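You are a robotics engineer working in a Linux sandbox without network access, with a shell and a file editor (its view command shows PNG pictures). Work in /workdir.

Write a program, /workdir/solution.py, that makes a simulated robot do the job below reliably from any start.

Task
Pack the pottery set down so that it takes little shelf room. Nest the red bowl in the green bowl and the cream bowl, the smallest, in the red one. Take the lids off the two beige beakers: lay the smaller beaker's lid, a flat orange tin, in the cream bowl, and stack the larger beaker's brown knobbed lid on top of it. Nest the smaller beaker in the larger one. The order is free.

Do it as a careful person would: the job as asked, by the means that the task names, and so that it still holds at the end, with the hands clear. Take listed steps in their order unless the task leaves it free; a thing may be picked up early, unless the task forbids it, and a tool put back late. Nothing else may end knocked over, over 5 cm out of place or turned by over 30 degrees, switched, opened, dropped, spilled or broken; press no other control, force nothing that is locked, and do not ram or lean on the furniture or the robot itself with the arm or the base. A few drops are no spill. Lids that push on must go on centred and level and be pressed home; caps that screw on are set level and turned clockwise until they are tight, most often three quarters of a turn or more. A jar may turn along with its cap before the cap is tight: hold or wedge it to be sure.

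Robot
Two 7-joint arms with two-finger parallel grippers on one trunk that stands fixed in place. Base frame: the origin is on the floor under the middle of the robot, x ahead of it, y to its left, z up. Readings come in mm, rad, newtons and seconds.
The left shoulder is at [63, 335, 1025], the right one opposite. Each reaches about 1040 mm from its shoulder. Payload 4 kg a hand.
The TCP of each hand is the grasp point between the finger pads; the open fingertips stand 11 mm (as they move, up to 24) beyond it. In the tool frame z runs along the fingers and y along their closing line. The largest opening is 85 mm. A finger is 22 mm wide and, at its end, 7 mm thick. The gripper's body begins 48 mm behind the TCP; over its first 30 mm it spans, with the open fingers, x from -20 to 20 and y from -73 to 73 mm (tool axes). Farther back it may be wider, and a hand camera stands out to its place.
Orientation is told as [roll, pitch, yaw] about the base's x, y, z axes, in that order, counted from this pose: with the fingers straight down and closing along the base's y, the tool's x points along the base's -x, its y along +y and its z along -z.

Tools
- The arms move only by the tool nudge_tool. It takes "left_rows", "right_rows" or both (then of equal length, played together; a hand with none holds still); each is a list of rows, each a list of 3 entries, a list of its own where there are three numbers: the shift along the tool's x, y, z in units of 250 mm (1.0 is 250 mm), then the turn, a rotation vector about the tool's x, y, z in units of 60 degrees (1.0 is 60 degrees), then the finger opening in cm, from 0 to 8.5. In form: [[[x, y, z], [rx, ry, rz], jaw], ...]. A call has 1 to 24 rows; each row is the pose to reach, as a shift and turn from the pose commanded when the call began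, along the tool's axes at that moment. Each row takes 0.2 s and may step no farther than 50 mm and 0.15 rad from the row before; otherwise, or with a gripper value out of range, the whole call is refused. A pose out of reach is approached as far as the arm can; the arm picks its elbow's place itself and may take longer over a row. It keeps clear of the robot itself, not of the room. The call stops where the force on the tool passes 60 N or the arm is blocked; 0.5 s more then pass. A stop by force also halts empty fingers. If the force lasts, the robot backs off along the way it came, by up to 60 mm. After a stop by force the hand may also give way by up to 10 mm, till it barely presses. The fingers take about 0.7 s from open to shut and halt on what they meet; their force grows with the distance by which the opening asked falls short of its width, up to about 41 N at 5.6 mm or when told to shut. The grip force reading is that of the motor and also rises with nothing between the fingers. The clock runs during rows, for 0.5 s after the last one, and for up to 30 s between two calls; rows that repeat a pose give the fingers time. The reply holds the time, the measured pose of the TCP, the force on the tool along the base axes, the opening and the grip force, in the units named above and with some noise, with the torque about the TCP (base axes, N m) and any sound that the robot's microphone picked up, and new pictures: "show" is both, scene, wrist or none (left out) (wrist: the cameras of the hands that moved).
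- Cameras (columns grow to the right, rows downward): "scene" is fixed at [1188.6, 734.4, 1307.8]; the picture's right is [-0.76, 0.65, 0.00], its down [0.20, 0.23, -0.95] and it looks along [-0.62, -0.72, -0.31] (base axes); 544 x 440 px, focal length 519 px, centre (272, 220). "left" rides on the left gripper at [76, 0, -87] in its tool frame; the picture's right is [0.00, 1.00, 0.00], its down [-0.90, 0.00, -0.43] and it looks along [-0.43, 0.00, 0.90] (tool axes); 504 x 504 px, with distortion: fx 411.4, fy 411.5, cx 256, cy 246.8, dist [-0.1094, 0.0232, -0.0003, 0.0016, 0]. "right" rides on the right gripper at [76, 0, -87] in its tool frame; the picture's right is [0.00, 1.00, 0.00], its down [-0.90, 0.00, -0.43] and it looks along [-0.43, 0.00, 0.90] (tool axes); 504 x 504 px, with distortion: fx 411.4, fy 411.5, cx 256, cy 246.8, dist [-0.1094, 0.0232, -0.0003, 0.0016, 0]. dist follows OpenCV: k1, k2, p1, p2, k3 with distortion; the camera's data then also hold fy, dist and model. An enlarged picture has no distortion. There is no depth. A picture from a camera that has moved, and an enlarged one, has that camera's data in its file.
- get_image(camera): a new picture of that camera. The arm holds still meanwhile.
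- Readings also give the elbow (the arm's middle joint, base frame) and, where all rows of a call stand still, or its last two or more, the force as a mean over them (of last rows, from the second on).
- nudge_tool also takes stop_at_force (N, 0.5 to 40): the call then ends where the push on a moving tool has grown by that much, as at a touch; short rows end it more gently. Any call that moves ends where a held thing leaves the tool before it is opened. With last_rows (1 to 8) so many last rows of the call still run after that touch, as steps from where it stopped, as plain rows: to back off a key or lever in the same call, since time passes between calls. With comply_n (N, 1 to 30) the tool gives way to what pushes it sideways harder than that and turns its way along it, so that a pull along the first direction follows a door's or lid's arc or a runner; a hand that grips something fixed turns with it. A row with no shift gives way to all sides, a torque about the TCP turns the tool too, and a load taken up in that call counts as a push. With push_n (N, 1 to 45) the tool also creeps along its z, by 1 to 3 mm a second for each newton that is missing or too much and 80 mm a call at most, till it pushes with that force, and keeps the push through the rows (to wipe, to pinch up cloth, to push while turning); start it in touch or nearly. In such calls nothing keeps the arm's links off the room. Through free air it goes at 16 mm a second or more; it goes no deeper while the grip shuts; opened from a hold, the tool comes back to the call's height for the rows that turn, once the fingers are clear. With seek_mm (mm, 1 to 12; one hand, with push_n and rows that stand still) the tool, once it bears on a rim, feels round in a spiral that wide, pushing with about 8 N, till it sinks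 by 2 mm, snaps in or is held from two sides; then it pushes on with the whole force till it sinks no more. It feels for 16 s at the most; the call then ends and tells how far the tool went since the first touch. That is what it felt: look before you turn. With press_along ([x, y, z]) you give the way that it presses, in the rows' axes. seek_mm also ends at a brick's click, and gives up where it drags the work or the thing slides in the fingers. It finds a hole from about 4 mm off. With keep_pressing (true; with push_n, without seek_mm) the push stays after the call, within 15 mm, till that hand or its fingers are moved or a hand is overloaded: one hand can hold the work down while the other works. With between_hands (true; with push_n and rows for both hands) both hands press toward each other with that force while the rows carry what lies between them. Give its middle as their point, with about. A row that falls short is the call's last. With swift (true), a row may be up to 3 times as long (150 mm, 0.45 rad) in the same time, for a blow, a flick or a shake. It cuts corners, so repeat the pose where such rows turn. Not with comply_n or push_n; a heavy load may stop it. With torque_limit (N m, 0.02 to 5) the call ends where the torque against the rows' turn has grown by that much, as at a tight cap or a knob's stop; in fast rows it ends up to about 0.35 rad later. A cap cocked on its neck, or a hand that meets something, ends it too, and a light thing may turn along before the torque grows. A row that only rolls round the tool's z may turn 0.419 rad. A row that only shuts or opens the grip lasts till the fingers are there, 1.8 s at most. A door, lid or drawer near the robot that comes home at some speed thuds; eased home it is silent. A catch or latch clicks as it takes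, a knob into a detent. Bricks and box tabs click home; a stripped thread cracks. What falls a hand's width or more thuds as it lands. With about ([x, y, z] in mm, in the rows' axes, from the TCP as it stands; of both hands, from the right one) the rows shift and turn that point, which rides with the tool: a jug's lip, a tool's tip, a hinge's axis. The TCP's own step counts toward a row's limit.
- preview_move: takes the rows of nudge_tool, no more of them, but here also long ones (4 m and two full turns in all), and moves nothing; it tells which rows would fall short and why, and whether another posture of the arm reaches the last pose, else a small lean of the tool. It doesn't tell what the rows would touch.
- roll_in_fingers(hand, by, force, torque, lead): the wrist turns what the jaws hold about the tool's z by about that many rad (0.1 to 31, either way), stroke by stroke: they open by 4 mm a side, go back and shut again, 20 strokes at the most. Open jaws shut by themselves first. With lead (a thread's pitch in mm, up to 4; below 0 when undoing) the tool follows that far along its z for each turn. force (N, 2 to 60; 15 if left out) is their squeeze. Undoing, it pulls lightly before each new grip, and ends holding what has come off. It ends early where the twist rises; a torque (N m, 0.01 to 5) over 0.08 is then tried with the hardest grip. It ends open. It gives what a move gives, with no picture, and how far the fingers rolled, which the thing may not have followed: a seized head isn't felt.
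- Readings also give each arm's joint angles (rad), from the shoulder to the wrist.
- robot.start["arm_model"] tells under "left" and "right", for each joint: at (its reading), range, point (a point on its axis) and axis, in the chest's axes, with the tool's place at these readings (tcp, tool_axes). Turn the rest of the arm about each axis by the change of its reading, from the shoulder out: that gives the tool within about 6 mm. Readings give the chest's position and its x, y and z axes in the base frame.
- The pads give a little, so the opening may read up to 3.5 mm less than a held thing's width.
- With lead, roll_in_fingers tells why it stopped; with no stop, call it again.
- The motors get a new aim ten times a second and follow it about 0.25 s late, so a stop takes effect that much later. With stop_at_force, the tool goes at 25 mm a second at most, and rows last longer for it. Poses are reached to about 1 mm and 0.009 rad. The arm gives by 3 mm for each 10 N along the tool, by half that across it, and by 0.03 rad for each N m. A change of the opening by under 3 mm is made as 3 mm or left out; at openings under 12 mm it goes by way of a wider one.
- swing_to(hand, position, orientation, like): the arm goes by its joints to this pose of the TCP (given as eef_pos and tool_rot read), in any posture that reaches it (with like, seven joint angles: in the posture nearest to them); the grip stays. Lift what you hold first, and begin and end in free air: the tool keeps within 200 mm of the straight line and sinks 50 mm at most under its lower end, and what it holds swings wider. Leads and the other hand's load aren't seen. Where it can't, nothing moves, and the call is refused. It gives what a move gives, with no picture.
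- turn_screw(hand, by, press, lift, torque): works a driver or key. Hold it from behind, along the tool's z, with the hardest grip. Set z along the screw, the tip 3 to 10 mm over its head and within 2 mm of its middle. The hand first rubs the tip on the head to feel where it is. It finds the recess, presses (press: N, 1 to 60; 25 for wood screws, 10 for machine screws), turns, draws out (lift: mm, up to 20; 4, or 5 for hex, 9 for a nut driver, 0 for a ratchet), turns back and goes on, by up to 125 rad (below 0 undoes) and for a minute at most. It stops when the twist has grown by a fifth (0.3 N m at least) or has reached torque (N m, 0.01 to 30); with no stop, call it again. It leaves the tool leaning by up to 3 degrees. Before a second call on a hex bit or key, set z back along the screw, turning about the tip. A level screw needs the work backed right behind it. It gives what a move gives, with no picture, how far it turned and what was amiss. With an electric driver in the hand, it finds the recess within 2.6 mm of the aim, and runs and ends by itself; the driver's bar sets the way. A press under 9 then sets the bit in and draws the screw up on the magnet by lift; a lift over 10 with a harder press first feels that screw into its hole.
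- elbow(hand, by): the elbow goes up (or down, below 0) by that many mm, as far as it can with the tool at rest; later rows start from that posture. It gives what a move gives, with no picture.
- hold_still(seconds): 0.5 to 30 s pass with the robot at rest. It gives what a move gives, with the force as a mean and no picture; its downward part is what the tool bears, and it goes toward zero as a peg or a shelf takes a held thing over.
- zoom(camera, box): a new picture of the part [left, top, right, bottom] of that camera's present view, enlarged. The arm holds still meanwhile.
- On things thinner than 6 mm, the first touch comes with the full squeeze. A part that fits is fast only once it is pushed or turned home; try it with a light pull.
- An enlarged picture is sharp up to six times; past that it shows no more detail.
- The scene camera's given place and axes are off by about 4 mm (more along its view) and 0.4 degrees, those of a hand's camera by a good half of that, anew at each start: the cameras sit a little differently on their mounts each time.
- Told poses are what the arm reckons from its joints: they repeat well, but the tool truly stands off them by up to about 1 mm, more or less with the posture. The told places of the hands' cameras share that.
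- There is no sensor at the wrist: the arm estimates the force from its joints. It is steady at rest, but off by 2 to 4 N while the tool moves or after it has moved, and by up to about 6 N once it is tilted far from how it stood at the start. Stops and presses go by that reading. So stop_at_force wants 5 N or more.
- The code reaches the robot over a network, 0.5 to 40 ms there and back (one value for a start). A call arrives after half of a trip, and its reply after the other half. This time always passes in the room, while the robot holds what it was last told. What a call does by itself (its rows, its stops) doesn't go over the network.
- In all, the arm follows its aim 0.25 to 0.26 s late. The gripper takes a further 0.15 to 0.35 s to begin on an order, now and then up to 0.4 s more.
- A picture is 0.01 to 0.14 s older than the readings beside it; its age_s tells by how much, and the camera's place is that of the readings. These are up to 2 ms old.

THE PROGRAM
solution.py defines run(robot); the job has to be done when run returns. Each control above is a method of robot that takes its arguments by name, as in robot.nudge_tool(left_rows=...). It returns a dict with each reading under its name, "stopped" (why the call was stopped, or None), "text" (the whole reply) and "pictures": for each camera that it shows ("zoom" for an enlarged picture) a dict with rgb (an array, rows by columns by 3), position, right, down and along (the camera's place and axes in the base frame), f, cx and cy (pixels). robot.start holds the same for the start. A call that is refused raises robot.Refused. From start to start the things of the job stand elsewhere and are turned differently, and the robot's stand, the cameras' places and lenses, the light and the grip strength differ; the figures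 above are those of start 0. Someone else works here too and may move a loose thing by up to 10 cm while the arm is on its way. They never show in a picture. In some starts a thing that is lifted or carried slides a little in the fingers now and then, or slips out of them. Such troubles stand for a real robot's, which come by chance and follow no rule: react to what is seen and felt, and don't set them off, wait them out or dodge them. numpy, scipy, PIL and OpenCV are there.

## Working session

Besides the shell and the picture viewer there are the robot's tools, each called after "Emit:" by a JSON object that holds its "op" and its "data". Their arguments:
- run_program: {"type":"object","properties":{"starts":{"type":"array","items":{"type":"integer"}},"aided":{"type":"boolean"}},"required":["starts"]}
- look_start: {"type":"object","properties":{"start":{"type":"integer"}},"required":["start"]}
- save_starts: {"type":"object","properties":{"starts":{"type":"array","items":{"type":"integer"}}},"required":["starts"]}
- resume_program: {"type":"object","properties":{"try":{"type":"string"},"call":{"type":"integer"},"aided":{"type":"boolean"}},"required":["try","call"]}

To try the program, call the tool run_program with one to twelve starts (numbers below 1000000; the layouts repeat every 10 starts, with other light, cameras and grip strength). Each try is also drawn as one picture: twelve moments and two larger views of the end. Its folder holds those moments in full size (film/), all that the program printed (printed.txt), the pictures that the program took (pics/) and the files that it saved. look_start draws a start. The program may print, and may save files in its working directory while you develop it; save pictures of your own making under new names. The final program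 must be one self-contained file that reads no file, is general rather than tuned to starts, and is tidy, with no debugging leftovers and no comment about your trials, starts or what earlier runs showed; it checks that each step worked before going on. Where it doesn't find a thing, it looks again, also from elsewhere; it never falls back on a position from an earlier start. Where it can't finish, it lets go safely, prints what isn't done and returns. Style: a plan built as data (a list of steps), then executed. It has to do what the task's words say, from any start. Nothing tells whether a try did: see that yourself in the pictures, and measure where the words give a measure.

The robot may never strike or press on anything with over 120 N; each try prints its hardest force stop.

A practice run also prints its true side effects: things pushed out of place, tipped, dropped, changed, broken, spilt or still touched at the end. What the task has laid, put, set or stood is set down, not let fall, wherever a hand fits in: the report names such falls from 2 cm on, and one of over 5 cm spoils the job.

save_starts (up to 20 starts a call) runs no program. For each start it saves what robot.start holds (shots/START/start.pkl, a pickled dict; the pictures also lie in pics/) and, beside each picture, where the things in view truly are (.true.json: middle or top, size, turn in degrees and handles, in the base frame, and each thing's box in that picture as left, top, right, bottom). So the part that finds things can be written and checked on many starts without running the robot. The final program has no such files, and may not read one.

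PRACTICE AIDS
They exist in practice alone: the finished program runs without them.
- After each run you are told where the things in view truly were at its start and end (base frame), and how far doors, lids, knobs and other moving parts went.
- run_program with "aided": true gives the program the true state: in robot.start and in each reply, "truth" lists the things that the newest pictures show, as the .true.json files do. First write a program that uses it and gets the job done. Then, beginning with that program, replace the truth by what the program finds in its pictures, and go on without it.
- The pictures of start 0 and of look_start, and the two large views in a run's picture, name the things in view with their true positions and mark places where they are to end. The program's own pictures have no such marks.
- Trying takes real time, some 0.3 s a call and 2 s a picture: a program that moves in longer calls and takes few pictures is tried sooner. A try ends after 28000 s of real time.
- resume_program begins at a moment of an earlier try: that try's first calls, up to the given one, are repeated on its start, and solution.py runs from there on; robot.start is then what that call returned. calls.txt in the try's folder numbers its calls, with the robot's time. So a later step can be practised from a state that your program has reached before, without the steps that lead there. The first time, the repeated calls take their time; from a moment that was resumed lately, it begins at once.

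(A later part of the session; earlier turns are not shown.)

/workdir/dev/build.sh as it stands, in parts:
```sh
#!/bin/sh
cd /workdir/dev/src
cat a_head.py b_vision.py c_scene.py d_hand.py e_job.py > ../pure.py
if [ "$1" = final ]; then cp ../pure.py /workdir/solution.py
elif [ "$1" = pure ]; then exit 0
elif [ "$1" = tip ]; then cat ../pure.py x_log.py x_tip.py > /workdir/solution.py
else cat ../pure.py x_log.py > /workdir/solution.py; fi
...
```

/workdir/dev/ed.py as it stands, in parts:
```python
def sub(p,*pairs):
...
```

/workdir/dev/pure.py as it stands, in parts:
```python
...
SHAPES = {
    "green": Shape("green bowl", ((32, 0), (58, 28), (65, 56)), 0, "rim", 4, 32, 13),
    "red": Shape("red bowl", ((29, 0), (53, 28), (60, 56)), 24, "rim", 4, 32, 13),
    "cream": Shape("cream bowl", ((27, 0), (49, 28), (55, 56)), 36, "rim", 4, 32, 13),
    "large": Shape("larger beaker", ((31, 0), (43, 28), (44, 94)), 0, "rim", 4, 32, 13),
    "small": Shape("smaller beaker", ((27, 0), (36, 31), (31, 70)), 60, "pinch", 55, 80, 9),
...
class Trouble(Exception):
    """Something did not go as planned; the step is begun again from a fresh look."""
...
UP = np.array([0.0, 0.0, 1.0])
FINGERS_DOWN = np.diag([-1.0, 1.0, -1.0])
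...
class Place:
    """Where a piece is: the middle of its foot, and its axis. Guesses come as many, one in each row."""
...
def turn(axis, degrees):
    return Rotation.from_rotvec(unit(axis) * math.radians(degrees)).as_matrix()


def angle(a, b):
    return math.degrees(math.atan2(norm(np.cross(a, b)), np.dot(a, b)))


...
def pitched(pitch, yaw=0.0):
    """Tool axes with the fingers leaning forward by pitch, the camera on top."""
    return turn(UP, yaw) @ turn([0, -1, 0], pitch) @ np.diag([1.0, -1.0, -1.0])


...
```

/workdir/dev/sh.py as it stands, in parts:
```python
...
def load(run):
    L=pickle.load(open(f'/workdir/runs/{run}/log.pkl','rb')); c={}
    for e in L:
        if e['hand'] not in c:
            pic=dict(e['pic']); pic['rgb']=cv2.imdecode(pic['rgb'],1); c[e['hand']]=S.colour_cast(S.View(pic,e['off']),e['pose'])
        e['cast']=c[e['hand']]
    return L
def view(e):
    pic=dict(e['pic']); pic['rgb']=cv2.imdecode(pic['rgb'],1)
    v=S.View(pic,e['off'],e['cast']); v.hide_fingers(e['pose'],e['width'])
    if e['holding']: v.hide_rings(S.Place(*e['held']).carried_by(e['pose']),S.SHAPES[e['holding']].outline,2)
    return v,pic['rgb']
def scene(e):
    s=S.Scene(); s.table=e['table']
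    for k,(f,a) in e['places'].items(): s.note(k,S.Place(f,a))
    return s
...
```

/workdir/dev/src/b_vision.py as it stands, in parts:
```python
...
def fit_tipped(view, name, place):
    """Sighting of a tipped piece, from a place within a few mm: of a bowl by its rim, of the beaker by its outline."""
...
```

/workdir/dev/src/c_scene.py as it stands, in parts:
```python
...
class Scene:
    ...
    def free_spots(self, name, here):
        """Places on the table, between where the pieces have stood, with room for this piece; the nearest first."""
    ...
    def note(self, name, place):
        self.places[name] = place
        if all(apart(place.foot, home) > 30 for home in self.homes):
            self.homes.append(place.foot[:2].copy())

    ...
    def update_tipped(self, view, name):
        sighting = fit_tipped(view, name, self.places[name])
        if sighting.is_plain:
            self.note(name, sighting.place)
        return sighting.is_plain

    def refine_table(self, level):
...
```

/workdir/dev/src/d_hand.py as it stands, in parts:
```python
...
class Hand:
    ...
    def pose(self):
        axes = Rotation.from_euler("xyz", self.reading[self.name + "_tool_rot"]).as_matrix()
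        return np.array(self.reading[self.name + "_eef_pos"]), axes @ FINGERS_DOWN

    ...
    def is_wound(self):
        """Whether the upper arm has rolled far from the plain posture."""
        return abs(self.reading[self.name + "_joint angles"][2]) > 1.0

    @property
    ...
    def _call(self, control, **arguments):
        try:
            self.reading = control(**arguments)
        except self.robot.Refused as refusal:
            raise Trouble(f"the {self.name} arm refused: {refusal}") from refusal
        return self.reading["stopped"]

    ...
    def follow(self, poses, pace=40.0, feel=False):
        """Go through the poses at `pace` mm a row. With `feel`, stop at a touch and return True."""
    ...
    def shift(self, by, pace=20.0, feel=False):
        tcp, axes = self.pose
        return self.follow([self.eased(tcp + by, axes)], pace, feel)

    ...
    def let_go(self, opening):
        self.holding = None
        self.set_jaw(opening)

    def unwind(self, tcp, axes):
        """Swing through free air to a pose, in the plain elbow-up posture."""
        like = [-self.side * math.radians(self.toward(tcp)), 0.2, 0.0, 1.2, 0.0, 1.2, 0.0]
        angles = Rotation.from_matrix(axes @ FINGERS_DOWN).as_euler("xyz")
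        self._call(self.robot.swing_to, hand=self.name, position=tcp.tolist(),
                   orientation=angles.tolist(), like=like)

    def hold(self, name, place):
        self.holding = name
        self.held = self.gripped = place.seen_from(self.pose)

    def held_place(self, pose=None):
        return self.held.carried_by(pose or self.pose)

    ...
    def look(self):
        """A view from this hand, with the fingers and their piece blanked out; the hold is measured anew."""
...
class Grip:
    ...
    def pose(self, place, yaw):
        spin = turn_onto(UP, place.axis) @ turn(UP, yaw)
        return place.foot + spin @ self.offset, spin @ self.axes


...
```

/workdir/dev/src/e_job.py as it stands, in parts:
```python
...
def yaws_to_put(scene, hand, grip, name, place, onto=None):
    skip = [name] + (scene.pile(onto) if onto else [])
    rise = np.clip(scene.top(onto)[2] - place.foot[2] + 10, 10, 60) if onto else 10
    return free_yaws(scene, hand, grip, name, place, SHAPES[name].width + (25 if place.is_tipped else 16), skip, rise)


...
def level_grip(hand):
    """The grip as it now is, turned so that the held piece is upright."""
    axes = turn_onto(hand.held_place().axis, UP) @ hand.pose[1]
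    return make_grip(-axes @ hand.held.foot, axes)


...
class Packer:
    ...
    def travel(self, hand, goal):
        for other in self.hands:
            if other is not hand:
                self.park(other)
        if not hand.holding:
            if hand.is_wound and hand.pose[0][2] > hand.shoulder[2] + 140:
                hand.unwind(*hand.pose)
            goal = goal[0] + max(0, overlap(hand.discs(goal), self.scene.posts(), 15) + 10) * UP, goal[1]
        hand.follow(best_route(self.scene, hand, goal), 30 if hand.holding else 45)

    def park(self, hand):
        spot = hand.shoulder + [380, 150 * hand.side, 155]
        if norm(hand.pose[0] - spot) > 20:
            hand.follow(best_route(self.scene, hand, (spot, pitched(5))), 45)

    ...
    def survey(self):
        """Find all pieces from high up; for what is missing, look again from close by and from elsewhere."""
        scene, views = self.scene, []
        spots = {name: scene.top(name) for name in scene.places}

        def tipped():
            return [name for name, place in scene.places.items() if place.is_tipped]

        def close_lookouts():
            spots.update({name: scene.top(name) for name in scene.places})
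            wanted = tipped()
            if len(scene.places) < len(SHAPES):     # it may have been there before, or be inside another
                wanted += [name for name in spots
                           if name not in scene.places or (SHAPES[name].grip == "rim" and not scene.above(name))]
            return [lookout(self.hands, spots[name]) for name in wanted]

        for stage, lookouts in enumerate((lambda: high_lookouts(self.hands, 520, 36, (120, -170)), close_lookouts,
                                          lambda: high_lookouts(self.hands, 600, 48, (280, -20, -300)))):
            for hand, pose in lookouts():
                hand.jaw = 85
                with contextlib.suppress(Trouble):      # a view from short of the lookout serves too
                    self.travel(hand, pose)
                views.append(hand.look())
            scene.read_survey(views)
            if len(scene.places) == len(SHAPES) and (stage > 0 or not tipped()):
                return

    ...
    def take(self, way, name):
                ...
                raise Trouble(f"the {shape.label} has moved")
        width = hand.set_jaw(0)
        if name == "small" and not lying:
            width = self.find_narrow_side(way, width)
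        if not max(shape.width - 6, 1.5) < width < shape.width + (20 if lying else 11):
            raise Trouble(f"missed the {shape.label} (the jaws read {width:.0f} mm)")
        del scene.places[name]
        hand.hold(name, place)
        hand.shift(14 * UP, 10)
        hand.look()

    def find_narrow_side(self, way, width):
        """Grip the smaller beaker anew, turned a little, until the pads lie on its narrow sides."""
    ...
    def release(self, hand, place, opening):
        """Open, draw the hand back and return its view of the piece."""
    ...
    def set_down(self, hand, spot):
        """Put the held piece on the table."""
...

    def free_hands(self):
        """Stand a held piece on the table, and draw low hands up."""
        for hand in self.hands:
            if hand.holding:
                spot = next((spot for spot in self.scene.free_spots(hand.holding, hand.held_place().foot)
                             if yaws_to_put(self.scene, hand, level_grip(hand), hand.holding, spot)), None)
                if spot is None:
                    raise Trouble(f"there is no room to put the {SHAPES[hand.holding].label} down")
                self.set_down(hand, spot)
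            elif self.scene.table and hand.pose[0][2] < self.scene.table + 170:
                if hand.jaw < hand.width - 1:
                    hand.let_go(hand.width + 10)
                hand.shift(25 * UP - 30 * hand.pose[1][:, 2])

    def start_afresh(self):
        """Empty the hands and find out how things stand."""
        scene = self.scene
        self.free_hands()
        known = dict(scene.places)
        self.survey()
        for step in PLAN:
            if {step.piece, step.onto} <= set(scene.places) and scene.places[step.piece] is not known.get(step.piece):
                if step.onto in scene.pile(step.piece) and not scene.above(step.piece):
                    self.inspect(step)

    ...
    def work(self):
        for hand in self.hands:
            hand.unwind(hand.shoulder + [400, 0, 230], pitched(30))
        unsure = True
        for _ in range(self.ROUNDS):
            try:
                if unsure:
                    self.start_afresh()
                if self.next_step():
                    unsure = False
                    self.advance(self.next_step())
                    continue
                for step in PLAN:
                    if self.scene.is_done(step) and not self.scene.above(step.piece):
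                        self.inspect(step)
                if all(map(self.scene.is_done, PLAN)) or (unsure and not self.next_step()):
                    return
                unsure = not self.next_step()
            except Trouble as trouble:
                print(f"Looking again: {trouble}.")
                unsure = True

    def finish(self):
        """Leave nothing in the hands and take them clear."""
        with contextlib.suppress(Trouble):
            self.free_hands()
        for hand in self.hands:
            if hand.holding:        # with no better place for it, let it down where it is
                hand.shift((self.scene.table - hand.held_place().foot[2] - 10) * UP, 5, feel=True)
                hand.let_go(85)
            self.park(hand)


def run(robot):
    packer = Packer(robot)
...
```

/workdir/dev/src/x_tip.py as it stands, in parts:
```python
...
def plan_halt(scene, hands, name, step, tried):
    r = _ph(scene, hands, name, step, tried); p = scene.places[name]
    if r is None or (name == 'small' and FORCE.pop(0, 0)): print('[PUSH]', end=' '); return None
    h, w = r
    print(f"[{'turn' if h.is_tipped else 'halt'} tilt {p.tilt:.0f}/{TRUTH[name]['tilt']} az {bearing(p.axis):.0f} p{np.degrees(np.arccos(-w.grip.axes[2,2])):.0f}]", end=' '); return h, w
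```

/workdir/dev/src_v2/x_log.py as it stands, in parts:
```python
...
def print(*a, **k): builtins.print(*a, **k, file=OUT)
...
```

View /tmp/m.png

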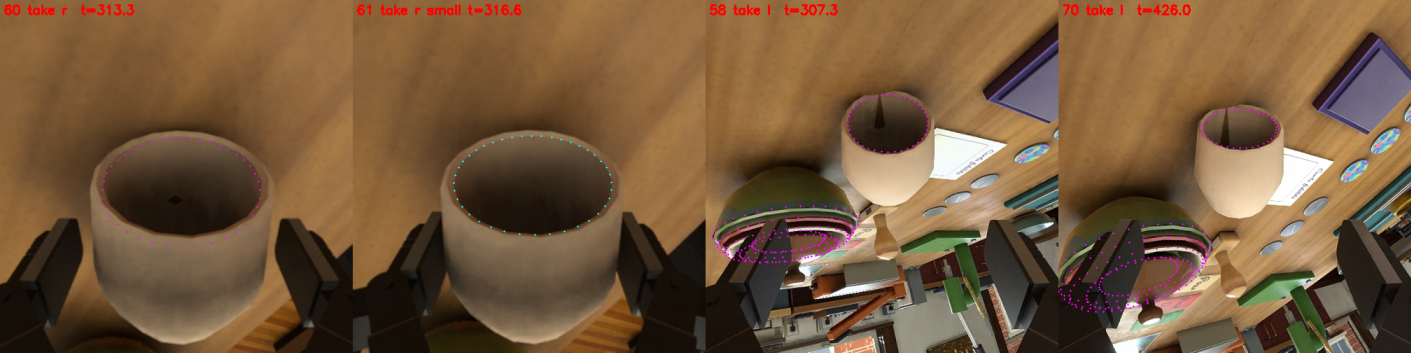

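```bash
cd /workdir/dev; cat > /tmp/e15.py <<'E'
import sys; sys.path.insert(0,'/workdir/dev')
from ed import sub
sub('c_scene.py',('''        sighting = fit_tipped(view, name, self.places[name])
        if sighting.is_plain:
            self.note(name, sighting.place)
        return sighting.is_plain
''','''        """A piece that shows only in part is taken to be still where it was."""
        sighting = fit_tipped(view, name, self.places[name])
        if sighting.is_plain:
            self.note(name, sighting.place)
        return sighting.match > 0.4
'''))
sub('d_hand.py',('''        """Whether the upper arm has rolled far from the plain posture."""
        return abs(self.reading[self.name + "_joint angles"][2]) > 1.0
''','''        """Whether upper arm, forearm or hand have rolled far from the plain posture."""
        return any(np.abs(self.reading[self.name + "_joint angles"][2::2]) > (1.0, 2.0, 3.0))
'''),
(('    def unwind','    def hold'),'''    def unwind(self):
        """Go up into free air as well as the joints allow, and swing into the plain elbow-up posture."""
        for _ in range(math.ceil((self.shoulder[2] + 100 - self.pose[0][2]) / 50)):
            tcp, axes = self.pose
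            with contextlib.suppress(Trouble):
                self.follow([(tcp + 50 * UP, turn(np.cross(UP, axes[:, 2]), angle(axes[:, 2], -UP) / 8) @ axes)])
        angles = Rotation.from_matrix(pitched(30) @ FINGERS_DOWN).as_euler("xyz")
        self._call(self.robot.swing_to, hand=self.name, position=(self.shoulder + [400, 0, 230]).tolist(),
                   orientation=angles.tolist(), like=[0.0, 0.2, 0.0, 1.2, 0.0, 1.2, 0.0])

'''))
sub('e_job.py',('''                hand.unwind(*hand.pose)
''','''                hand.unwind()
'''),('''            hand.unwind(hand.shoulder + [400, 0, 230], pitched(30))
''','''            hand.unwind()
'''),('''        hand.shift(14 * UP, 10)
        hand.look()
''','''        hand.shift(14 * UP, 10)
        if not lying:
            hand.look()
'''),
(('    def free_hands','    def start_afresh'),'''    def unload(self, hand):
        """Stand the held piece on a free spot or, failing that, let it down where it is."""
        name, here = hand.holding, hand.held_place().foot
        for spot in self.scene.free_spots(name, here):
            if yaws_to_put(self.scene, hand, level_grip(hand), name, spot):
                with contextlib.suppress(Trouble):
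                    self.set_down(hand, spot)
                break
        if hand.holding:
            if not hand.shift((self.scene.table - hand.held_place().foot[2] - 10) * UP, 5, feel=True):
                raise Trouble(f"there is no room to put the {SHAPES[name].label} down")
            self.release(hand, hand.held_place(), hand.width + 25)

    def free_hands(self):
        """Empty the hands, draw low ones back and unwind the arms."""
        for hand in self.hands:
            if hand.holding:
                self.unload(hand)
            elif self.scene.table and hand.pose[0][2] < self.scene.table + 170:
                if hand.jaw < hand.width - 1:
                    hand.let_go(hand.width + 10)
                with contextlib.suppress(Trouble):
                    hand.shift(25 * UP - 30 * hand.pose[1][:, 2])
            if hand.is_wound:
                hand.unwind()

'''),
(('''        with contextlib.suppress(Trouble):
            self.free_hands()''','            self.park(hand)\n\n\n'),'''        self.free_hands()
        for hand in self.hands:
'''))
sub('x_tip.py',("name == 'small' and FORCE.pop(0, 0)","False"))
E
python3 /tmp/e15.py; ./build.sh tip; cat > q.py <<'E'
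from sh import *
import glob
for r,idx in (('030_start176',(58,64,70,76,83)),('030_start179',(58,64,71)),('030_start173',(60,))):
    L=load(r)
    for i in idx:
        v=view(L[i])[0]; p=S.Place(*L[i]['places']['small']); print(r,i,[round(S.fit_tipped(v,'small',S.Place(p.foot+d,p.axis)).match,2) for d in ([0,0,0],[25,0,0],[0,30,0],[-50,20,0])])
J=np.array([m['joint angles'] for p in glob.glob('/workdir/runs/02[89]*/moves.pkl') for m in pickle.load(open(p,'rb'))]); print(np.round(np.percentile(np.abs(J),[50,99,100],axis=0),2))
print(np.round(S.turn(np.cross(S.UP,[1,0,0]),10)@[1,0,0],2))
E
python3 q.py
```

```text
1738 solution.py
030_start176 58 [np.float64(0.67), np.float64(0.24), np.float64(0.3), np.float64(0.2)]
030_start176 64 [np.float64(0.67), np.float64(0.25), np.float64(0.31), np.float64(0.2)]
030_start176 70 [np.float64(0.68), np.float64(0.25), np.float64(0.47), np.float64(0.16)]
030_start176 76 [np.float64(0.68), np.float64(0.22), np.float64(0.31), np.float64(0.18)]
030_start176 83 [np.float64(0.63), np.float64(0.29), np.float64(0.53), np.float64(0.54)]
030_start179 58 [np.float64(0.59), np.float64(0.34), np.float64(0.21), np.float64(0.21)]
030_start179 64 [np.float64(0.57), np.float64(0.35), np.float64(0.4), np.float64(0.25)]
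030_start179 71 [np.float64(0.72), np.float64(0.41), np.float64(0.49), np.float64(0.5)]
030_start173 60 [np.float64(0.7), np.float64(0.37), np.float64(0.46), np.float64(0.32)]
[[0.3  0.77 0.18 1.03 0.18 1.06 0.38]
 [0.92 1.16 0.86 1.8  1.84 1.66 2.21]
 [1.23 1.26 1.7  2.14 2.48 1.86 2.94]]
[ 0.98  0.   -0.17]
```

```bash
cd /workdir/dev; ls; cat build.sh; wc -l src/*.py; cat src/x_tip.py
```

```text
base.py
build.sh
cal.pkl
d1.py
d10.py
d11.py
d2.py
d3.py
d4.py
d5.py
d6.py
d7.py
d8.py
d9.py
e1.py
e2.py
e3.py
e4.py
e5.py
e6.py
e7.py
e8.py
e9.py
ed.py
ev.py
lg.py
mont.py
ms.py
mv.py
obs.pkl
old_aided.py
old_job.py
oor.py
pure.py
q.py
sh.py
src
src_v1
src_v2
t1.py
t2.py
t3.py
t4.py
v0.py
v1.py
v10.py
v2.py
v3.py
v4.py
v5.py
v6.py
v7.py
v8.py
v9.py
#!/bin/sh
cd /workdir/dev/src
cat a_head.py b_vision.py c_scene.py d_hand.py e_job.py > ../pure.py
if [ "$1" = final ]; then cp ../pure.py /workdir/solution.py
elif [ "$1" = pure ]; then exit 0
elif [ "$1" = tip ]; then cat ../pure.py x_log.py x_tip.py > /workdir/solution.py
else cat ../pure.py x_log.py > /workdir/solution.py; fi
cd /workdir && python3 -c "import solution" && wc -l solution.py
  191 src/a_head.py
  412 src/b_vision.py
  218 src/c_scene.py
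  267 src/d_hand.py
  542 src/e_job.py
   79 src/x_log.py
   29 src/x_tip.py
 1738 total


_put = Packer.put; TIPPED = {}; RNG = []
def put(self, hand, step):
    if not RNG:
        RNG.append(np.random.default_rng(int(LOG[0]['pic']['rgb'].sum())))
        TIPPED['small'] = 1
    rng, n, sc = RNG[0], step.piece, self.scene
    if not TIPPED.pop(n, 0): return _put(self, hand, step)
    half = SHAPES[n].height / 2; here = hand.held_place().foot; seat = sc.seat(step).foot
    gr = sc.places['green'].foot
    def lying(tilt, level):
        ax = slanted(tilt, rng.uniform(0, 360)); mid = gr + slanted(90, rng.uniform(-70, 70)) * (65 + SHAPES[n].radius + rng.uniform(6, 22)); mid[2] = sc.table + level
        return Place(mid - half * ax, ax) if sc.room(n, mid) > SHAPES[n].radius + 4 and 620 < mid[0] < 900 else None
    for _ in range(1500):
        p = lying(rng.choice([65, 75]), 40)
        if p and yaws_to_put(sc, hand, level_grip(hand), n, p): break
    else: print('no tip'); return _put(self, hand, step)
    try: self.set_down(hand, Place(p.foot + 6 * UP, p.axis))
    finally: print(f'\nTIP {n} {_i(p.at(half))} az {bearing(p.axis):.0f}')
    sc.places.pop(n)
    raise Trouble('tip test')
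Packer.put = put
_ph = plan_halt; FORCE = {0: 1}
def plan_halt(scene, hands, name, step, tried):
    r = _ph(scene, hands, name, step, tried); p = scene.places[name]
    if r is None or (False): print('[PUSH]', end=' '); return None
    h, w = r
    print(f"[{'turn' if h.is_tipped else 'halt'} tilt {p.tilt:.0f}/{TRUTH[name]['tilt']} az {bearing(p.axis):.0f} p{np.degrees(np.arccos(-w.grip.axes[2,2])):.0f}]", end=' '); return h, w
```

```bash
cd /workdir/dev; cat src/a_head.py src/b_vision.py
```

```text
"""Pack a pottery set: nest three bowls, stack two lids in them, nest two beakers.

Lengths are in mm, in the base frame; angles are in degrees unless named otherwise.
"""
import contextlib
import copy
import itertools
import math
from dataclasses import dataclass, field

import cv2
import numpy as np
from scipy.optimize import least_squares
from scipy.spatial.transform import Rotation


# ----------------------------------------------------------------------------------------------
# The set and the plan
# ----------------------------------------------------------------------------------------------

@dataclass(frozen=True)
class Shape:
    """A round piece: its outline, and how it is taken."""
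    label: str
    outline: tuple          # (radius, height) from the foot up
    highest: float          # how far over the table its foot can come to rest
    grip: str               # "rim": one finger on each side of the wall; "pinch": across the top
    width: float            # what lies between the pads
    opening: float          # of the jaws on the way in
    depth: float            # how far below the top the pads reach

    @property
    def radius(self):
        return max(r for r, _ in self.outline)

    @property
    def height(self):
        return self.outline[-1][1]

    def radius_at(self, height):
        return np.interp(height, *np.transpose(self.outline)[::-1])


SHAPES = {
    "green": Shape("green bowl", ((32, 0), (58, 28), (65, 56)), 0, "rim", 4, 32, 13),
    "red": Shape("red bowl", ((29, 0), (53, 28), (60, 56)), 24, "rim", 4, 32, 13),
    "cream": Shape("cream bowl", ((27, 0), (49, 28), (55, 56)), 36, "rim", 4, 32, 13),
    "large": Shape("larger beaker", ((31, 0), (43, 28), (44, 94)), 0, "rim", 4, 32, 13),
    "small": Shape("smaller beaker", ((27, 0), (36, 31), (31, 70)), 60, "pinch", 55, 80, 9),
    "tin": Shape("orange tin", ((35, 0), (35, 30)), 72, "pinch", 70, 85, 9),
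    "lid": Shape("brown lid", ((36, 0), (43, 7), (10, 21), (10, 40)), 96, "pinch", 20, 50, 13),
}

REACH = 1080            # from the middle of the robot; nothing farther off is a piece of the set
BOWL_SIDE = 45          # the bowls are not quite round: their flatter sides lie this far apart
LYING = 30.5            # height of the middle of the smaller beaker when it lies on its side
BEAKERS = {"tin": "small", "lid": "large"}      # what each lid covers at first

# The tilts at which a piece that has tipped over comes to rest, by itself or against another.
TIPS = {"red": (20, 35, 50), "cream": (20, 35, 50), "small": (74, 85, 97)}

# How far the foot of a piece lies over the foot of the piece that bears it.
SEATS = {("lid", "large"): 94, ("lid", "tin"): 30, ("tin", "small"): 70, ("tin", "cream"): 19,
         ("cream", "red"): 6, ("red", "green"): 6, ("small", "large"): 6}


@dataclass(frozen=True)
class Step:
    """Put `piece` in or on `onto`."""
    piece: str
    onto: str
    finger_gap: float       # least height of the fingertips over the top of `onto`
    max_pitch: float        # most lean of the hand, about the closing line, that leaves it room
    slack: float            # how far over its seat the piece may seem to lie once it is there
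    twists: tuple = (0, 0, 0)   # turns about the vertical to try, one after the other, till it goes in

    def __str__(self):
        return f"put the {SHAPES[self.piece].label} in or on the {SHAPES[self.onto].label}"


PLAN = [
    Step("red", "green", finger_gap=4, max_pitch=45, slack=4.5),
    Step("cream", "red", finger_gap=4, max_pitch=45, slack=4.5),
    Step("tin", "cream", finger_gap=-5, max_pitch=55, slack=7),
    Step("lid", "tin", finger_gap=0, max_pitch=50, slack=13),
    Step("small", "large", finger_gap=-1, max_pitch=55, slack=9, twists=(0, 20, -20, 10, -10, 30)),
]


class Trouble(Exception):
    """Something did not go as planned; the step is begun again from a fresh look."""


# ----------------------------------------------------------------------------------------------
# Geometry
# ----------------------------------------------------------------------------------------------

UP = np.array([0.0, 0.0, 1.0])
FINGERS_DOWN = np.diag([-1.0, 1.0, -1.0])


@dataclass
class Place:
    """Where a piece is: the middle of its foot, and its axis. Guesses come as many, one in each row."""
    foot: np.ndarray
    axis: np.ndarray = field(default_factory=UP.copy)

    @property
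    def tilt(self):
        return angle(self.axis, UP)

    @property
    def is_tipped(self):
        return self.tilt > 20

    def at(self, height):
        return self.foot + height * self.axis

    def pick(self, row):
        return Place(self.foot[row], np.broadcast_to(self.axis, self.foot.shape)[row])

    def seen_from(self, pose):
        """This place in the frame of a pose (origin, axes)."""
        return Place((self.foot - pose[0]) @ pose[1], self.axis @ pose[1])

    def carried_by(self, pose):
        """This place, given in the frame of a pose, in the base frame."""
        return Place(pose[0] + pose[1] @ self.foot, pose[1] @ self.axis)


def norm(v):
    return float(np.linalg.norm(v))


def unit(v):
    return np.asarray(v, float) / np.maximum(np.linalg.norm(v, axis=-1, keepdims=True), 1e-9)


def turn(axis, degrees):
    return Rotation.from_rotvec(unit(axis) * math.radians(degrees)).as_matrix()


def angle(a, b):
    return math.degrees(math.atan2(norm(np.cross(a, b)), np.dot(a, b)))


def turn_onto(a, b):
    """The least rotation that takes direction a to direction b."""
    return turn(np.cross(a, b), angle(a, b))


def bearing(v):
    return math.degrees(math.atan2(v[1], v[0]))


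def wrap(degrees, period=360):
    return (degrees + period / 2) % period - period / 2


def apart(a, b):
    """Distance in plan."""
    return norm(np.asarray(a)[:2] - np.asarray(b)[:2])


def spokes(axis, count):
    """Unit vectors all round an axis, or round each of many."""
    level, halfway = slanted(90, np.arange(count) * 360 / count), (axis + UP)[..., None, :]
    return level - halfway * (level * halfway).sum(axis=-1, keepdims=True) / halfway[..., 2:]


def slanted(tilts, bearings):
    """Unit vectors that are tilted so far from the vertical, toward these bearings."""
    tilts, bearings = np.radians(np.broadcast_arrays(tilts, bearings))
    return np.stack([np.sin(tilts) * np.cos(bearings), np.sin(tilts) * np.sin(bearings), np.cos(tilts)], -1)


def lattice(*ranges):
    """All combinations of the values, one in each row."""
    return np.stack(np.meshgrid(*ranges, indexing="ij"), -1).reshape(-1, len(ranges)).astype(float)


def pitched(pitch, yaw=0.0):
    """Tool axes with the fingers leaning forward by pitch, the camera on top."""
    return turn(UP, yaw) @ turn([0, -1, 0], pitch) @ np.diag([1.0, -1.0, -1.0])


def fingertip(opening):
    """How far the fingertips stand beyond the TCP; they swing on 57 mm links."""
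    return math.sqrt(57.15 ** 2 - (opening / 2 - 5.8) ** 2) - 32.85


# ----------------------------------------------------------------------------------------------
# Seeing: a piece is found by the circles of its rim
# ----------------------------------------------------------------------------------------------

@dataclass(frozen=True)
class Edge:
    """A circle on a piece. Outward over it, one of the tints (weights of log R, G, B) falls."""
    radius: float
    height: float
    tints: tuple
    bleed: float = 0.0      # pixels by which blur moves the edge outward

    def fall(self, inner, outer):
        """1 or more at a clear edge."""
        return ((inner - outer) @ np.float32(self.tints).T).max(axis=-1) / 0.3


@dataclass(frozen=True)
class Look:
    """How a piece shows in a picture."""
    hue: tuple              # log(red / green) and log(green / blue) inside the rim
    leeway: float           # how far light and gloss may take the hue from that
    edges: tuple
    glare: tuple = ()       # further hues that it takes on where the red channel is saturated

    def hue_gap(self, colours):
        warm, yellow = colours[..., 0] - colours[..., 1], colours[..., 1] - colours[..., 2]
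        gap = np.hypot(warm - self.hue[0], yellow - self.hue[1])
        for hue in self.glare:
            gap = np.where(colours[..., 0] > SATURATED, np.minimum(gap, np.hypot(warm - hue[0], yellow - hue[1])), gap)
        return gap

    def likeness(self, colours):
        return np.clip(4 - 3.5 * self.hue_gap(colours) / self.leeway, 0, 1)


SATURATED = math.log(235)
UNSEEN = 0.3                # score of an edge that is hidden; 1 is a clear edge and 0 none
DARKER, PALER = ((0, -1.5, 0),), ((0, 0, 1),)
LOOKS = {
    "green": Look((-0.16, 0.50), 0.33, (Edge(64.7, 54, ((-2, 2, 0),)),)),
    "red": Look((0.95, 0.09), 0.70, (Edge(60.0, 54, ((1, -2, 1),), -0.5),)),
    "cream": Look((0.06, 0.16), 0.28, (Edge(54.7, 54, PALER, 0.37),)),
    "large": Look((0.24, 0.24), 0.28, (Edge(39.8, 94, DARKER, -0.35), Edge(44.05, 93.5, PALER, 0.35))),
    "small": Look((0.24, 0.24), 0.28, (Edge(26.15, 70, DARKER, -0.35),)),
    "tin": Look((0.53, 0.73), 0.45, (Edge(32.55, 31, ((1, 0, -1),), -0.66),), glare=((0.31, 0.52), (0.16, 0.40))),
    "lid": Look((0.39, 0.44), 0.27, (Edge(43.1, 7, ((1, -2, 0), (1, 0, -1))),)),
}
BEAKER_OUTSIDE = Look((0.16, 0.19), 0.22, (Edge(0, 0, PALER),), glare=((0.06, 0.15),))

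# Edges of a fully open finger in the tool frame: two ends, and the way to the brighter side.
FINGER_EDGES = (((11, 43.7, -24), (11, 43.7, 4), (0, 1, 0)),
                ((11, 44.7, -26.1), (11, 47.5, -26.1), (0, 0, 1.5)),
                ((-11, 42.6, -22), (-11, 42.6, 6), (0, -1, 0)),
                ((-8, 42.6, 11.2), (6, 42.6, 11.2), (0, -1, 0)))


@dataclass
class Sighting:
    place: Place
    sight: np.ndarray       # from the camera to the middle of the rim
    seen: float             # share of the rim that nothing hides
    match: float            # share of that which shows as an edge where it should

    @property
    def merit(self):
        return self.match * math.sqrt(self.seen)

    @property
    def is_plain(self):
        return self.match > 0.7 and self.seen > 0.4

    @property
    def worth(self):
        """A close sighting counts for more."""
        return self.merit - norm(self.sight) / 2000

    def at_level(self, level):
        """The place on the same line of sight where the piece stands upright at that height."""
        return Place(self.place.foot + self.sight * (level - self.place.foot[2]) / self.sight[2])


class View:
    """One picture, with its camera and with what is known to hide things in it."""

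    def __init__(self, picture, offset=0.0, cast=0.0):
        self.origin = np.asarray(picture["position"], float) + offset
        self.axes = np.array([picture[k] for k in ("right", "down", "along")], float)
        self.focal = np.float32([picture["f"], picture.get("fy", picture["f"])])
        self.centre = np.float32([picture["cx"], picture["cy"]])
        self.lens = [float(k) for k in picture.get("dist", (0, 0, 0, 0))[:4]]
        self.colours = np.log(cv2.GaussianBlur(np.float32(picture["rgb"]), (0, 0), 0.8) + 12) - np.float32(cast)
        self.free = np.ones(self.colours.shape[:2], np.float32)

    def pixels(self, points):
        local = np.float32(points - self.origin) @ np.float32(self.axes.T)
        depth = np.maximum(local[..., 2], 1)
        x, y = (np.clip(local[..., k] / depth, -1.0, 1.0) for k in (0, 1))
        k1, k2, p1, p2 = self.lens
        r2 = x * x + y * y
        gain = 1 + r2 * (k1 + k2 * r2)
        x, y = (x * gain + 2 * p1 * x * y + p2 * (r2 + 2 * x * x),
                y * gain + 2 * p2 * x * y + p1 * (r2 + 2 * y * y))
        return np.stack([x, y], -1) * self.focal + self.centre

    def read(self, points):
        """(log colours, whether in plain view) at a table of points."""
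        pixels = self.pixels(points)
        parts = np.array_split(pixels, 1 + len(pixels) // 30000)
        colours, free = (np.concatenate([cv2.remap(image, part, None, cv2.INTER_LINEAR) for part in parts])
                         for image in (self.colours, self.free))
        return colours, free > 0.99

    def share(self, centre, radius):
        """How much of a level circle is in plain view."""
        return self.read(centre + radius * spokes(UP, 36)[None])[1].mean()

    def grain(self, point):
        """The size of a pixel there."""
        return norm(point - self.origin) / float(self.focal[0])

    def hide(self, points):
        """Disregard the part of the picture that the convex body round these points covers."""
        cv2.fillConvexPoly(self.free, cv2.convexHull(np.int32(self.pixels(points))), 0)

    def hide_rings(self, place, rings, margin):
        self.hide(np.vstack([place.at(z) + (r + margin) * spokes(place.axis, 32) for r, z in rings]))

    def hide_fingers(self, pose, opening):
        tcp, axes = pose
        tip, half = fingertip(opening), opening / 2
        pad = ((12, half - 1, tip + 1), (12, half + 8, tip + 1), (12, half - 1, tip - 60), (14, half + 17, tip - 25))
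        link = ((15, half + 2, tip - 38), (16, half + 26, tip - 36), (20, half / 2 + 52, -60), (20, half / 2, -60))
        for part, side in itertools.product((pad, link), (1, -1)):
            self.hide(tcp + np.vstack([np.multiply(part, (s, side, 1)) for s in (1, -1)]) @ axes.T)


def camera_offset(view, pose):
    """How far the camera sits off its told place (tool axes), judged by the open fingers."""
    tcp, axes = pose
    mirrors = ([1, 1, 1], [1, -1, 1])
    points = np.vstack([np.linspace(a, b, 10) * m for a, b, _ in FINGER_EDGES for m in mirrors])
    across = np.vstack([np.tile(way, (10, 1)) * m for _, _, way in FINGER_EDGES for m in mirrors])
    offset = np.zeros(3)
    for step, width, enough in ((1.0, 0.8, 0.4), (0.2, 0.35, 1.5)):
        trials = offset + step * lattice(*[np.arange(-7, 8)] * 3)
        bright, dark = (view.read(tcp + (points + by * across - trials[:, None]) @ axes.T)[0][..., 1]
                        for by in (width, -width))
        offset = trials[np.minimum(bright - dark, enough).mean(axis=1).argmax()]
    return offset


def colour_cast(view, pose):
    """What light and camera add to log R, G, B, judged by the grey flanks of the open fingers."""
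    flanks = lattice([11], [-46, 46], np.arange(-20, 3, 2))
    grey = np.median(view.read((pose[0] + flanks @ pose[1].T)[None])[0][0], axis=0)
    return np.clip(grey - grey[0], -0.3, 0.3)


def line_scores(view, look, edge, points, outward, slack):
    """For each row of points: how much of it lies within slack mm of such an edge."""
    (inner, free_in), (outer, free_out) = (view.read(points + by * outward) for by in (-slack, slack))
    score = np.clip(edge.fall(inner, outer), 0, 1) * look.likeness(inner)
    return np.where(free_in & free_out, score, UNSEEN).mean(axis=1)


def of_seen_part(score, seen):
    """A score, less what the hidden part of its line has added."""
    return (score - UNSEEN * (1 - seen)) / max(seen, 0.01)


def rim_scores(view, look, guesses, slack=2.5):
    """How well the rim shows for each of many guesses that are good to about slack mm."""
    rays = spokes(guesses.axis, 32)
    return np.mean([line_scores(view, look, edge, guesses.at(edge.height)[:, None] + edge.radius * rays, rays, slack)
                    for edge in look.edges], axis=0)


def edge_points(view, look, edge, place, reach):
    """(points, strengths, share in view) of the best edge on each spoke, within reach of the circle."""
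    centre, rays = place.at(edge.height), spokes(place.axis, 80)
    step = view.grain(centre) / 2
    span, count = max(3, round(0.7 / step)), math.ceil(reach / step)
    offsets = np.arange(-count - 2 * span, count + span + 1) * step
    colours, free = view.read(centre + (edge.radius + offsets)[:, None, None] * rays)
    body, inner, middle, outer = (slice(k * span, k * span + 2 * count + 1) for k in range(4))
    fall = np.where(free[inner] & free[outer], edge.fall(colours[inner], colours[outer]), 0)
    likeness = look.likeness(colours)
    own = 1.5 * np.tanh(fall / 1.5) * likeness[body] * (0.5 + 0.5 * likeness[inner])
    offsets = offsets[middle, None]
    best = np.argmax(own * (1 - 0.5 * (offsets / reach) ** 2), axis=0), np.arange(len(rays))
    peak = np.clip(fall - 0.7 * fall[best], 0, None) * (np.abs(offsets - offsets[best[0], 0]) < (span + 1) * step)
    found = (offsets * peak).sum(axis=0) / (peak.sum(axis=0) + 1e-9)
    seen = free[inner][count] & free[outer][count]
    return (centre + (edge.radius + found)[:, None] * rays)[seen], np.clip(own[best], 0, 1)[seen], seen.mean()


def misses(view, points, edge, place):
    """How far outside the circle the lines of sight through the points pass."""
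    centre, sights = place.at(edge.height), points - view.origin
    hits = view.origin + sights * ((centre - view.origin) @ place.axis / (sights @ place.axis))[:, None]
    return np.linalg.norm(hits - centre, axis=1) - edge.radius - edge.bleed * view.grain(centre)


def fit_rim(view, look, place, prior):
    """Sighting of the piece, from a place within a few mm; prior(place) gives further residuals."""
    height, slack = look.edges[0].height, 0.6 + view.grain(place.foot)

    def moved(change):
        axis = unit(place.axis + change[3:] @ spokes(place.axis, 4)[:2] / 50)
        return Place(place.at(height) + change[:3] - height * axis, axis)

    def residuals(change):
        trial = moved(change)
        return np.concatenate([weight * misses(view, points, edge, trial) for edge, points, weight in found]
                              + [prior(trial)])

    for reach in (5, 4, 3, 2, 1.5, 1.5):
        found, hits = [], []
        for edge in look.edges:
            points, strength, seen = edge_points(view, look, edge, place, reach * slack)
            miss = misses(view, points, edge, place) / slack
            found.append((edge, points, strength / (1 + (1.5 * miss / reach) ** 2) / slack))
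            hits += list((strength > 0.35) & (np.abs(miss) < 0.9))
        place = moved(least_squares(residuals, np.zeros(5), max_nfev=4).x)
    return Sighting(place, place.at(height) - view.origin, seen, float(np.mean(hits or 0)))


def has_hue(view, look, centres, radius, axis=UP, count=48):
    """For each centre: whether what lies on a circle round it is more like this piece than any other."""
    colours, free = view.read(centres[:, None] + radius * spokes(axis, count))
    likest = np.min([other.hue_gap(colours) for other in LOOKS.values()], axis=0)
    alike = free & (look.hue_gap(colours) < np.minimum(look.leeway, likest + 0.05))
    return alike.sum(axis=1) > np.maximum(free.sum(axis=1) / 2, count / 12)


def best_sighting(view, look, guesses, prior_from):
    """The best fit that starts from one of the guesses, under the prior that belongs to its start."""
    scores = rim_scores(view, look, guesses)
    sightings = []
    while not sightings or (len(sightings) < 3 and sightings[-1].match < 0.9 and scores.max() > 0.4):
        start = guesses.pick(scores.argmax())
        sightings.append(fit_rim(view, look, start, prior_from(start)))
        scores[np.linalg.norm(guesses.foot - start.foot, axis=1) < 10] = 0
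    return max(sightings, key=lambda sighting: sighting.merit)


def best_of(sightings):
    return max(filter(None, sightings), key=lambda sighting: sighting.worth, default=None)


def scatter(place, pivot, axes, spread):
    """Guesses near a place: shifted along the axes and turned about them at the pivot."""
    draws = np.random.default_rng(0).normal(size=(4000, 6)) * spread * np.linspace(0, 1.5, 4000)[:, None]
    turns = Rotation.from_rotvec(draws[:, 3:] @ axes.T, degrees=True).as_matrix()
    return Place(pivot + draws[:, :3] @ axes.T + turns @ (place.foot - pivot), turns @ place.axis)


def credible(view, look, sighting, covered=False):
    edge, place = look.edges[0], sighting.place
    return sighting.match > 0.6 and sighting.seen > 0.15 and (
        covered or has_hue(view, look, place.at(edge.height)[None], edge.radius - 6, place.axis)[0])


def keeping(start, height, tilt_weight, level_weight):
    """A prior that holds the axis, and the level of the rim at that height, near those of the start."""
    return lambda place: np.r_[tilt_weight * (place.axis - start.axis),
                               level_weight * (place.at(height) - start.at(height))[2]]


def fit_leaning(view, look, place, spread):
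    """Sighting of a rim at any tilt, from a place that is good to a few mm and to `spread` degrees."""
    height = look.edges[0].height
    guesses = scatter(place, place.at(height), np.eye(3), [3, 3, 8, spread, spread, spread])
    return best_sighting(view, look, guesses, lambda start: keeping(start, height, 4, 0.1))


def find_standing(view, name, feet, covered=False):
    """Sighting of a piece that stands on about one of the foot places; of a covered one only the rim shows."""
    look = LOOKS[name]
    radius, height = look.edges[0].radius, look.edges[0].height
    if not covered:
        feet = feet[has_hue(view, look, feet + height * UP, radius - 6, count=8)]
    if not len(feet):
        return None

    def upright_from(start):
        """A short arc tells little of height and tilt."""
        return keeping(start, height, *((25, 0.1) if view.share(start.at(height), radius) > 0.65 else (100, 2)))

    sighting = best_sighting(view, look, Place(feet), upright_from)
    if 0.3 < sighting.match < 0.9 and sighting.seen > 0.65 and not covered:
        leaning = fit_leaning(view, look, sighting.place, 12)
        if leaning.match > max(0.85, sighting.match + 0.1):
            sighting = leaning
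    return sighting if credible(view, look, sighting, covered) else None


def silhouette(view, shape, guesses):
    """(points, outward directions) round the outline of a piece that is seen from the side."""
    feet, axes = guesses.foot[:, None], guesses.axis[:, None]
    eye_height = ((view.origin - feet) * axes).sum(axis=-1, keepdims=True)
    toward = view.origin - feet - eye_height * axes
    eye_distance, toward = np.linalg.norm(toward, axis=-1, keepdims=True), unit(toward)

    def grazing(heights):
        """The angle round the axis, from the side that faces the eye, at which a line of sight grazes the wall."""
        slope = shape.radius_at(heights + 0.5) - shape.radius_at(heights - 0.5)
        return np.arccos(np.clip((shape.radius_at(heights) + slope * (eye_height - heights)) / eye_distance, -1, 1))

    def ring(heights, angles, lean):
        rays = np.cos(angles) * toward + np.sin(angles) * np.cross(axes, toward)
        return feet + heights * axes + shape.radius_at(heights) * rays, unit(rays + lean * axes)

    walls, sweep = np.linspace(4, shape.height - 4, 10)[:, None], np.linspace(-0.75, 0.75, 6)[:, None]
    parts = [ring(walls, side * grazing(walls), 0) for side in (1, -1)]
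    for height, end in ((0.5, -1), (shape.height - 0.5, 1)):
        angle = grazing(height)
        arc = np.where(end * (eye_height - height) > 0, math.pi + sweep * (math.pi - angle), sweep * angle)
        parts.append(ring(height, arc, 2 * end))
    return [np.hstack(part) for part in zip(*parts)]


def tipped_scores(view, name, guesses, slack):
    """A beaker on its side is known by its outline; a tipped bowl by its rim, with its belly behind it."""
    if name == "small":
        points, outward = silhouette(view, SHAPES[name], guesses)
        return line_scores(view, BEAKER_OUTSIDE, BEAKER_OUTSIDE.edges[0], points, outward, slack)
    radius, height = SHAPES[name].outline[1]
    colours, free = view.read(guesses.at(height)[:, None] + (radius - 3) * spokes(guesses.axis, 16))
    belly = np.where(free, LOOKS[name].likeness(colours), 0.8).mean(axis=1)
    return rim_scores(view, LOOKS[name], guesses, slack) * belly


def fit_outline(views, place, lean):
    """(place, mean score) of the beaker on its side, from a place that is good to a few mm and `lean` degrees."""
    for size in (3, 1.2, 0.5):
        spread = size * np.array([1, 1, 0.2, lean / 3, lean / 3, 2])
        guesses = scatter(place, place.at(SHAPES["small"].height / 2), np.eye(3), spread)
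        scores = [tipped_scores(view, "small", guesses, 0.3 + size / 2 + view.grain(place.foot)) for view in views]
        scores = np.mean(scores, axis=0)
        place = guesses.pick(scores.argmax())
    return place, scores.max()


def fit_tipped(view, name, place):
    """Sighting of a tipped piece, from a place within a few mm: of a bowl by its rim, of the beaker by its outline."""
    if name != "small":
        return fit_leaning(view, LOOKS[name], place, 6)
    place, score = fit_outline([view], place, 0)
    seen = view.read(silhouette(view, SHAPES[name], place.pick(None))[0])[1].mean()
    return Sighting(place, place.foot - view.origin, seen, of_seen_part(score, seen))


def tipped_sightings(view, name, middles, axes):
    """Fits from the likeliest guesses that differ in their axes: mirrored ones look much alike."""
    middles = middles[has_hue(view, BEAKER_OUTSIDE if name == "small" else LOOKS[name], middles, 15, count=8)]
    if not len(middles):
        return
    axes, middles = np.tile(axes, (len(middles), 1)), np.repeat(middles, len(axes), axis=0)
    guesses = Place(middles - SHAPES[name].height / 2 * axes, axes)
    scores = tipped_scores(view, name, guesses, 6)
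    for _ in range(4):
        if scores.max() > 0.5:
            start = guesses.pick(scores.argmax())
            yield fit_tipped(view, name, start)
            scores[axes @ start.axis > math.cos(math.radians(23))] = 0


def find_tipped(views, name, middles, axes):
    """The place of a tipped piece that has about one of these middles and axes, as all views bear it out."""
    def worth(sighting):
        return sighting.worth + sum(tipped_scores(view, name, sighting.place.pick(None), 4)[0] for view in views)

    sightings = [sighting for view in views for sighting in tipped_sightings(view, name, middles, axes)
                 if sighting.is_plain]
    if not sightings:
        return None
    place = max(sightings, key=worth).place
    if name != "small":
        return place
    half = SHAPES[name].height / 2
    axes = slanted(*lattice(TIPS[name], bearing(place.axis) + np.array([0, 180])).T)
    fits = [fit_outline(views, Place(place.at(half) - half * axis, axis), 4) for axis in axes]
    return max(fits, key=lambda fit: fit[1])[0]


def find_held(view, name, pose, gripped, last):
    """Sighting of the piece in the fingers, which may have slid or swung since they shut on it."""
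    shape, look, (tcp, axes) = SHAPES[name], LOOKS[name], pose
    pads = tcp + (fingertip(shape.width) - 6) * axes[:, 2]
    height = (pads - gripped.foot) @ gripped.axis
    by_rim = shape.grip == "rim"

    def prior(place):
        slide, swing = place.at(height) - gripped.at(height), place.axis - gripped.axis
        if by_rim:
            wall = shape.radius_at(height) - shape.width / 2
            gaps = np.r_[0.1 * slide, 0.6 * slide @ gripped.axis, 40 * swing,
                         0.5 * (norm(np.cross(pads - place.foot, place.axis)) - wall)]
        else:
            gaps = np.r_[slide @ axes * [0.2, 0.4, 0.2], swing @ axes * [25, 50, 25]]
        return 1.5 * np.arcsinh(gaps / 1.5)

    for swing in (7, 22):
        spread = [4, 1, 5, swing, swing, 7] if by_rim else [4, 1.5, 5, 2, swing, 1]
        sighting = best_sighting(view, look, scatter(last, pads, axes, spread), lambda start: prior)
        if credible(view, look, sighting):
            return sighting
    return None
```

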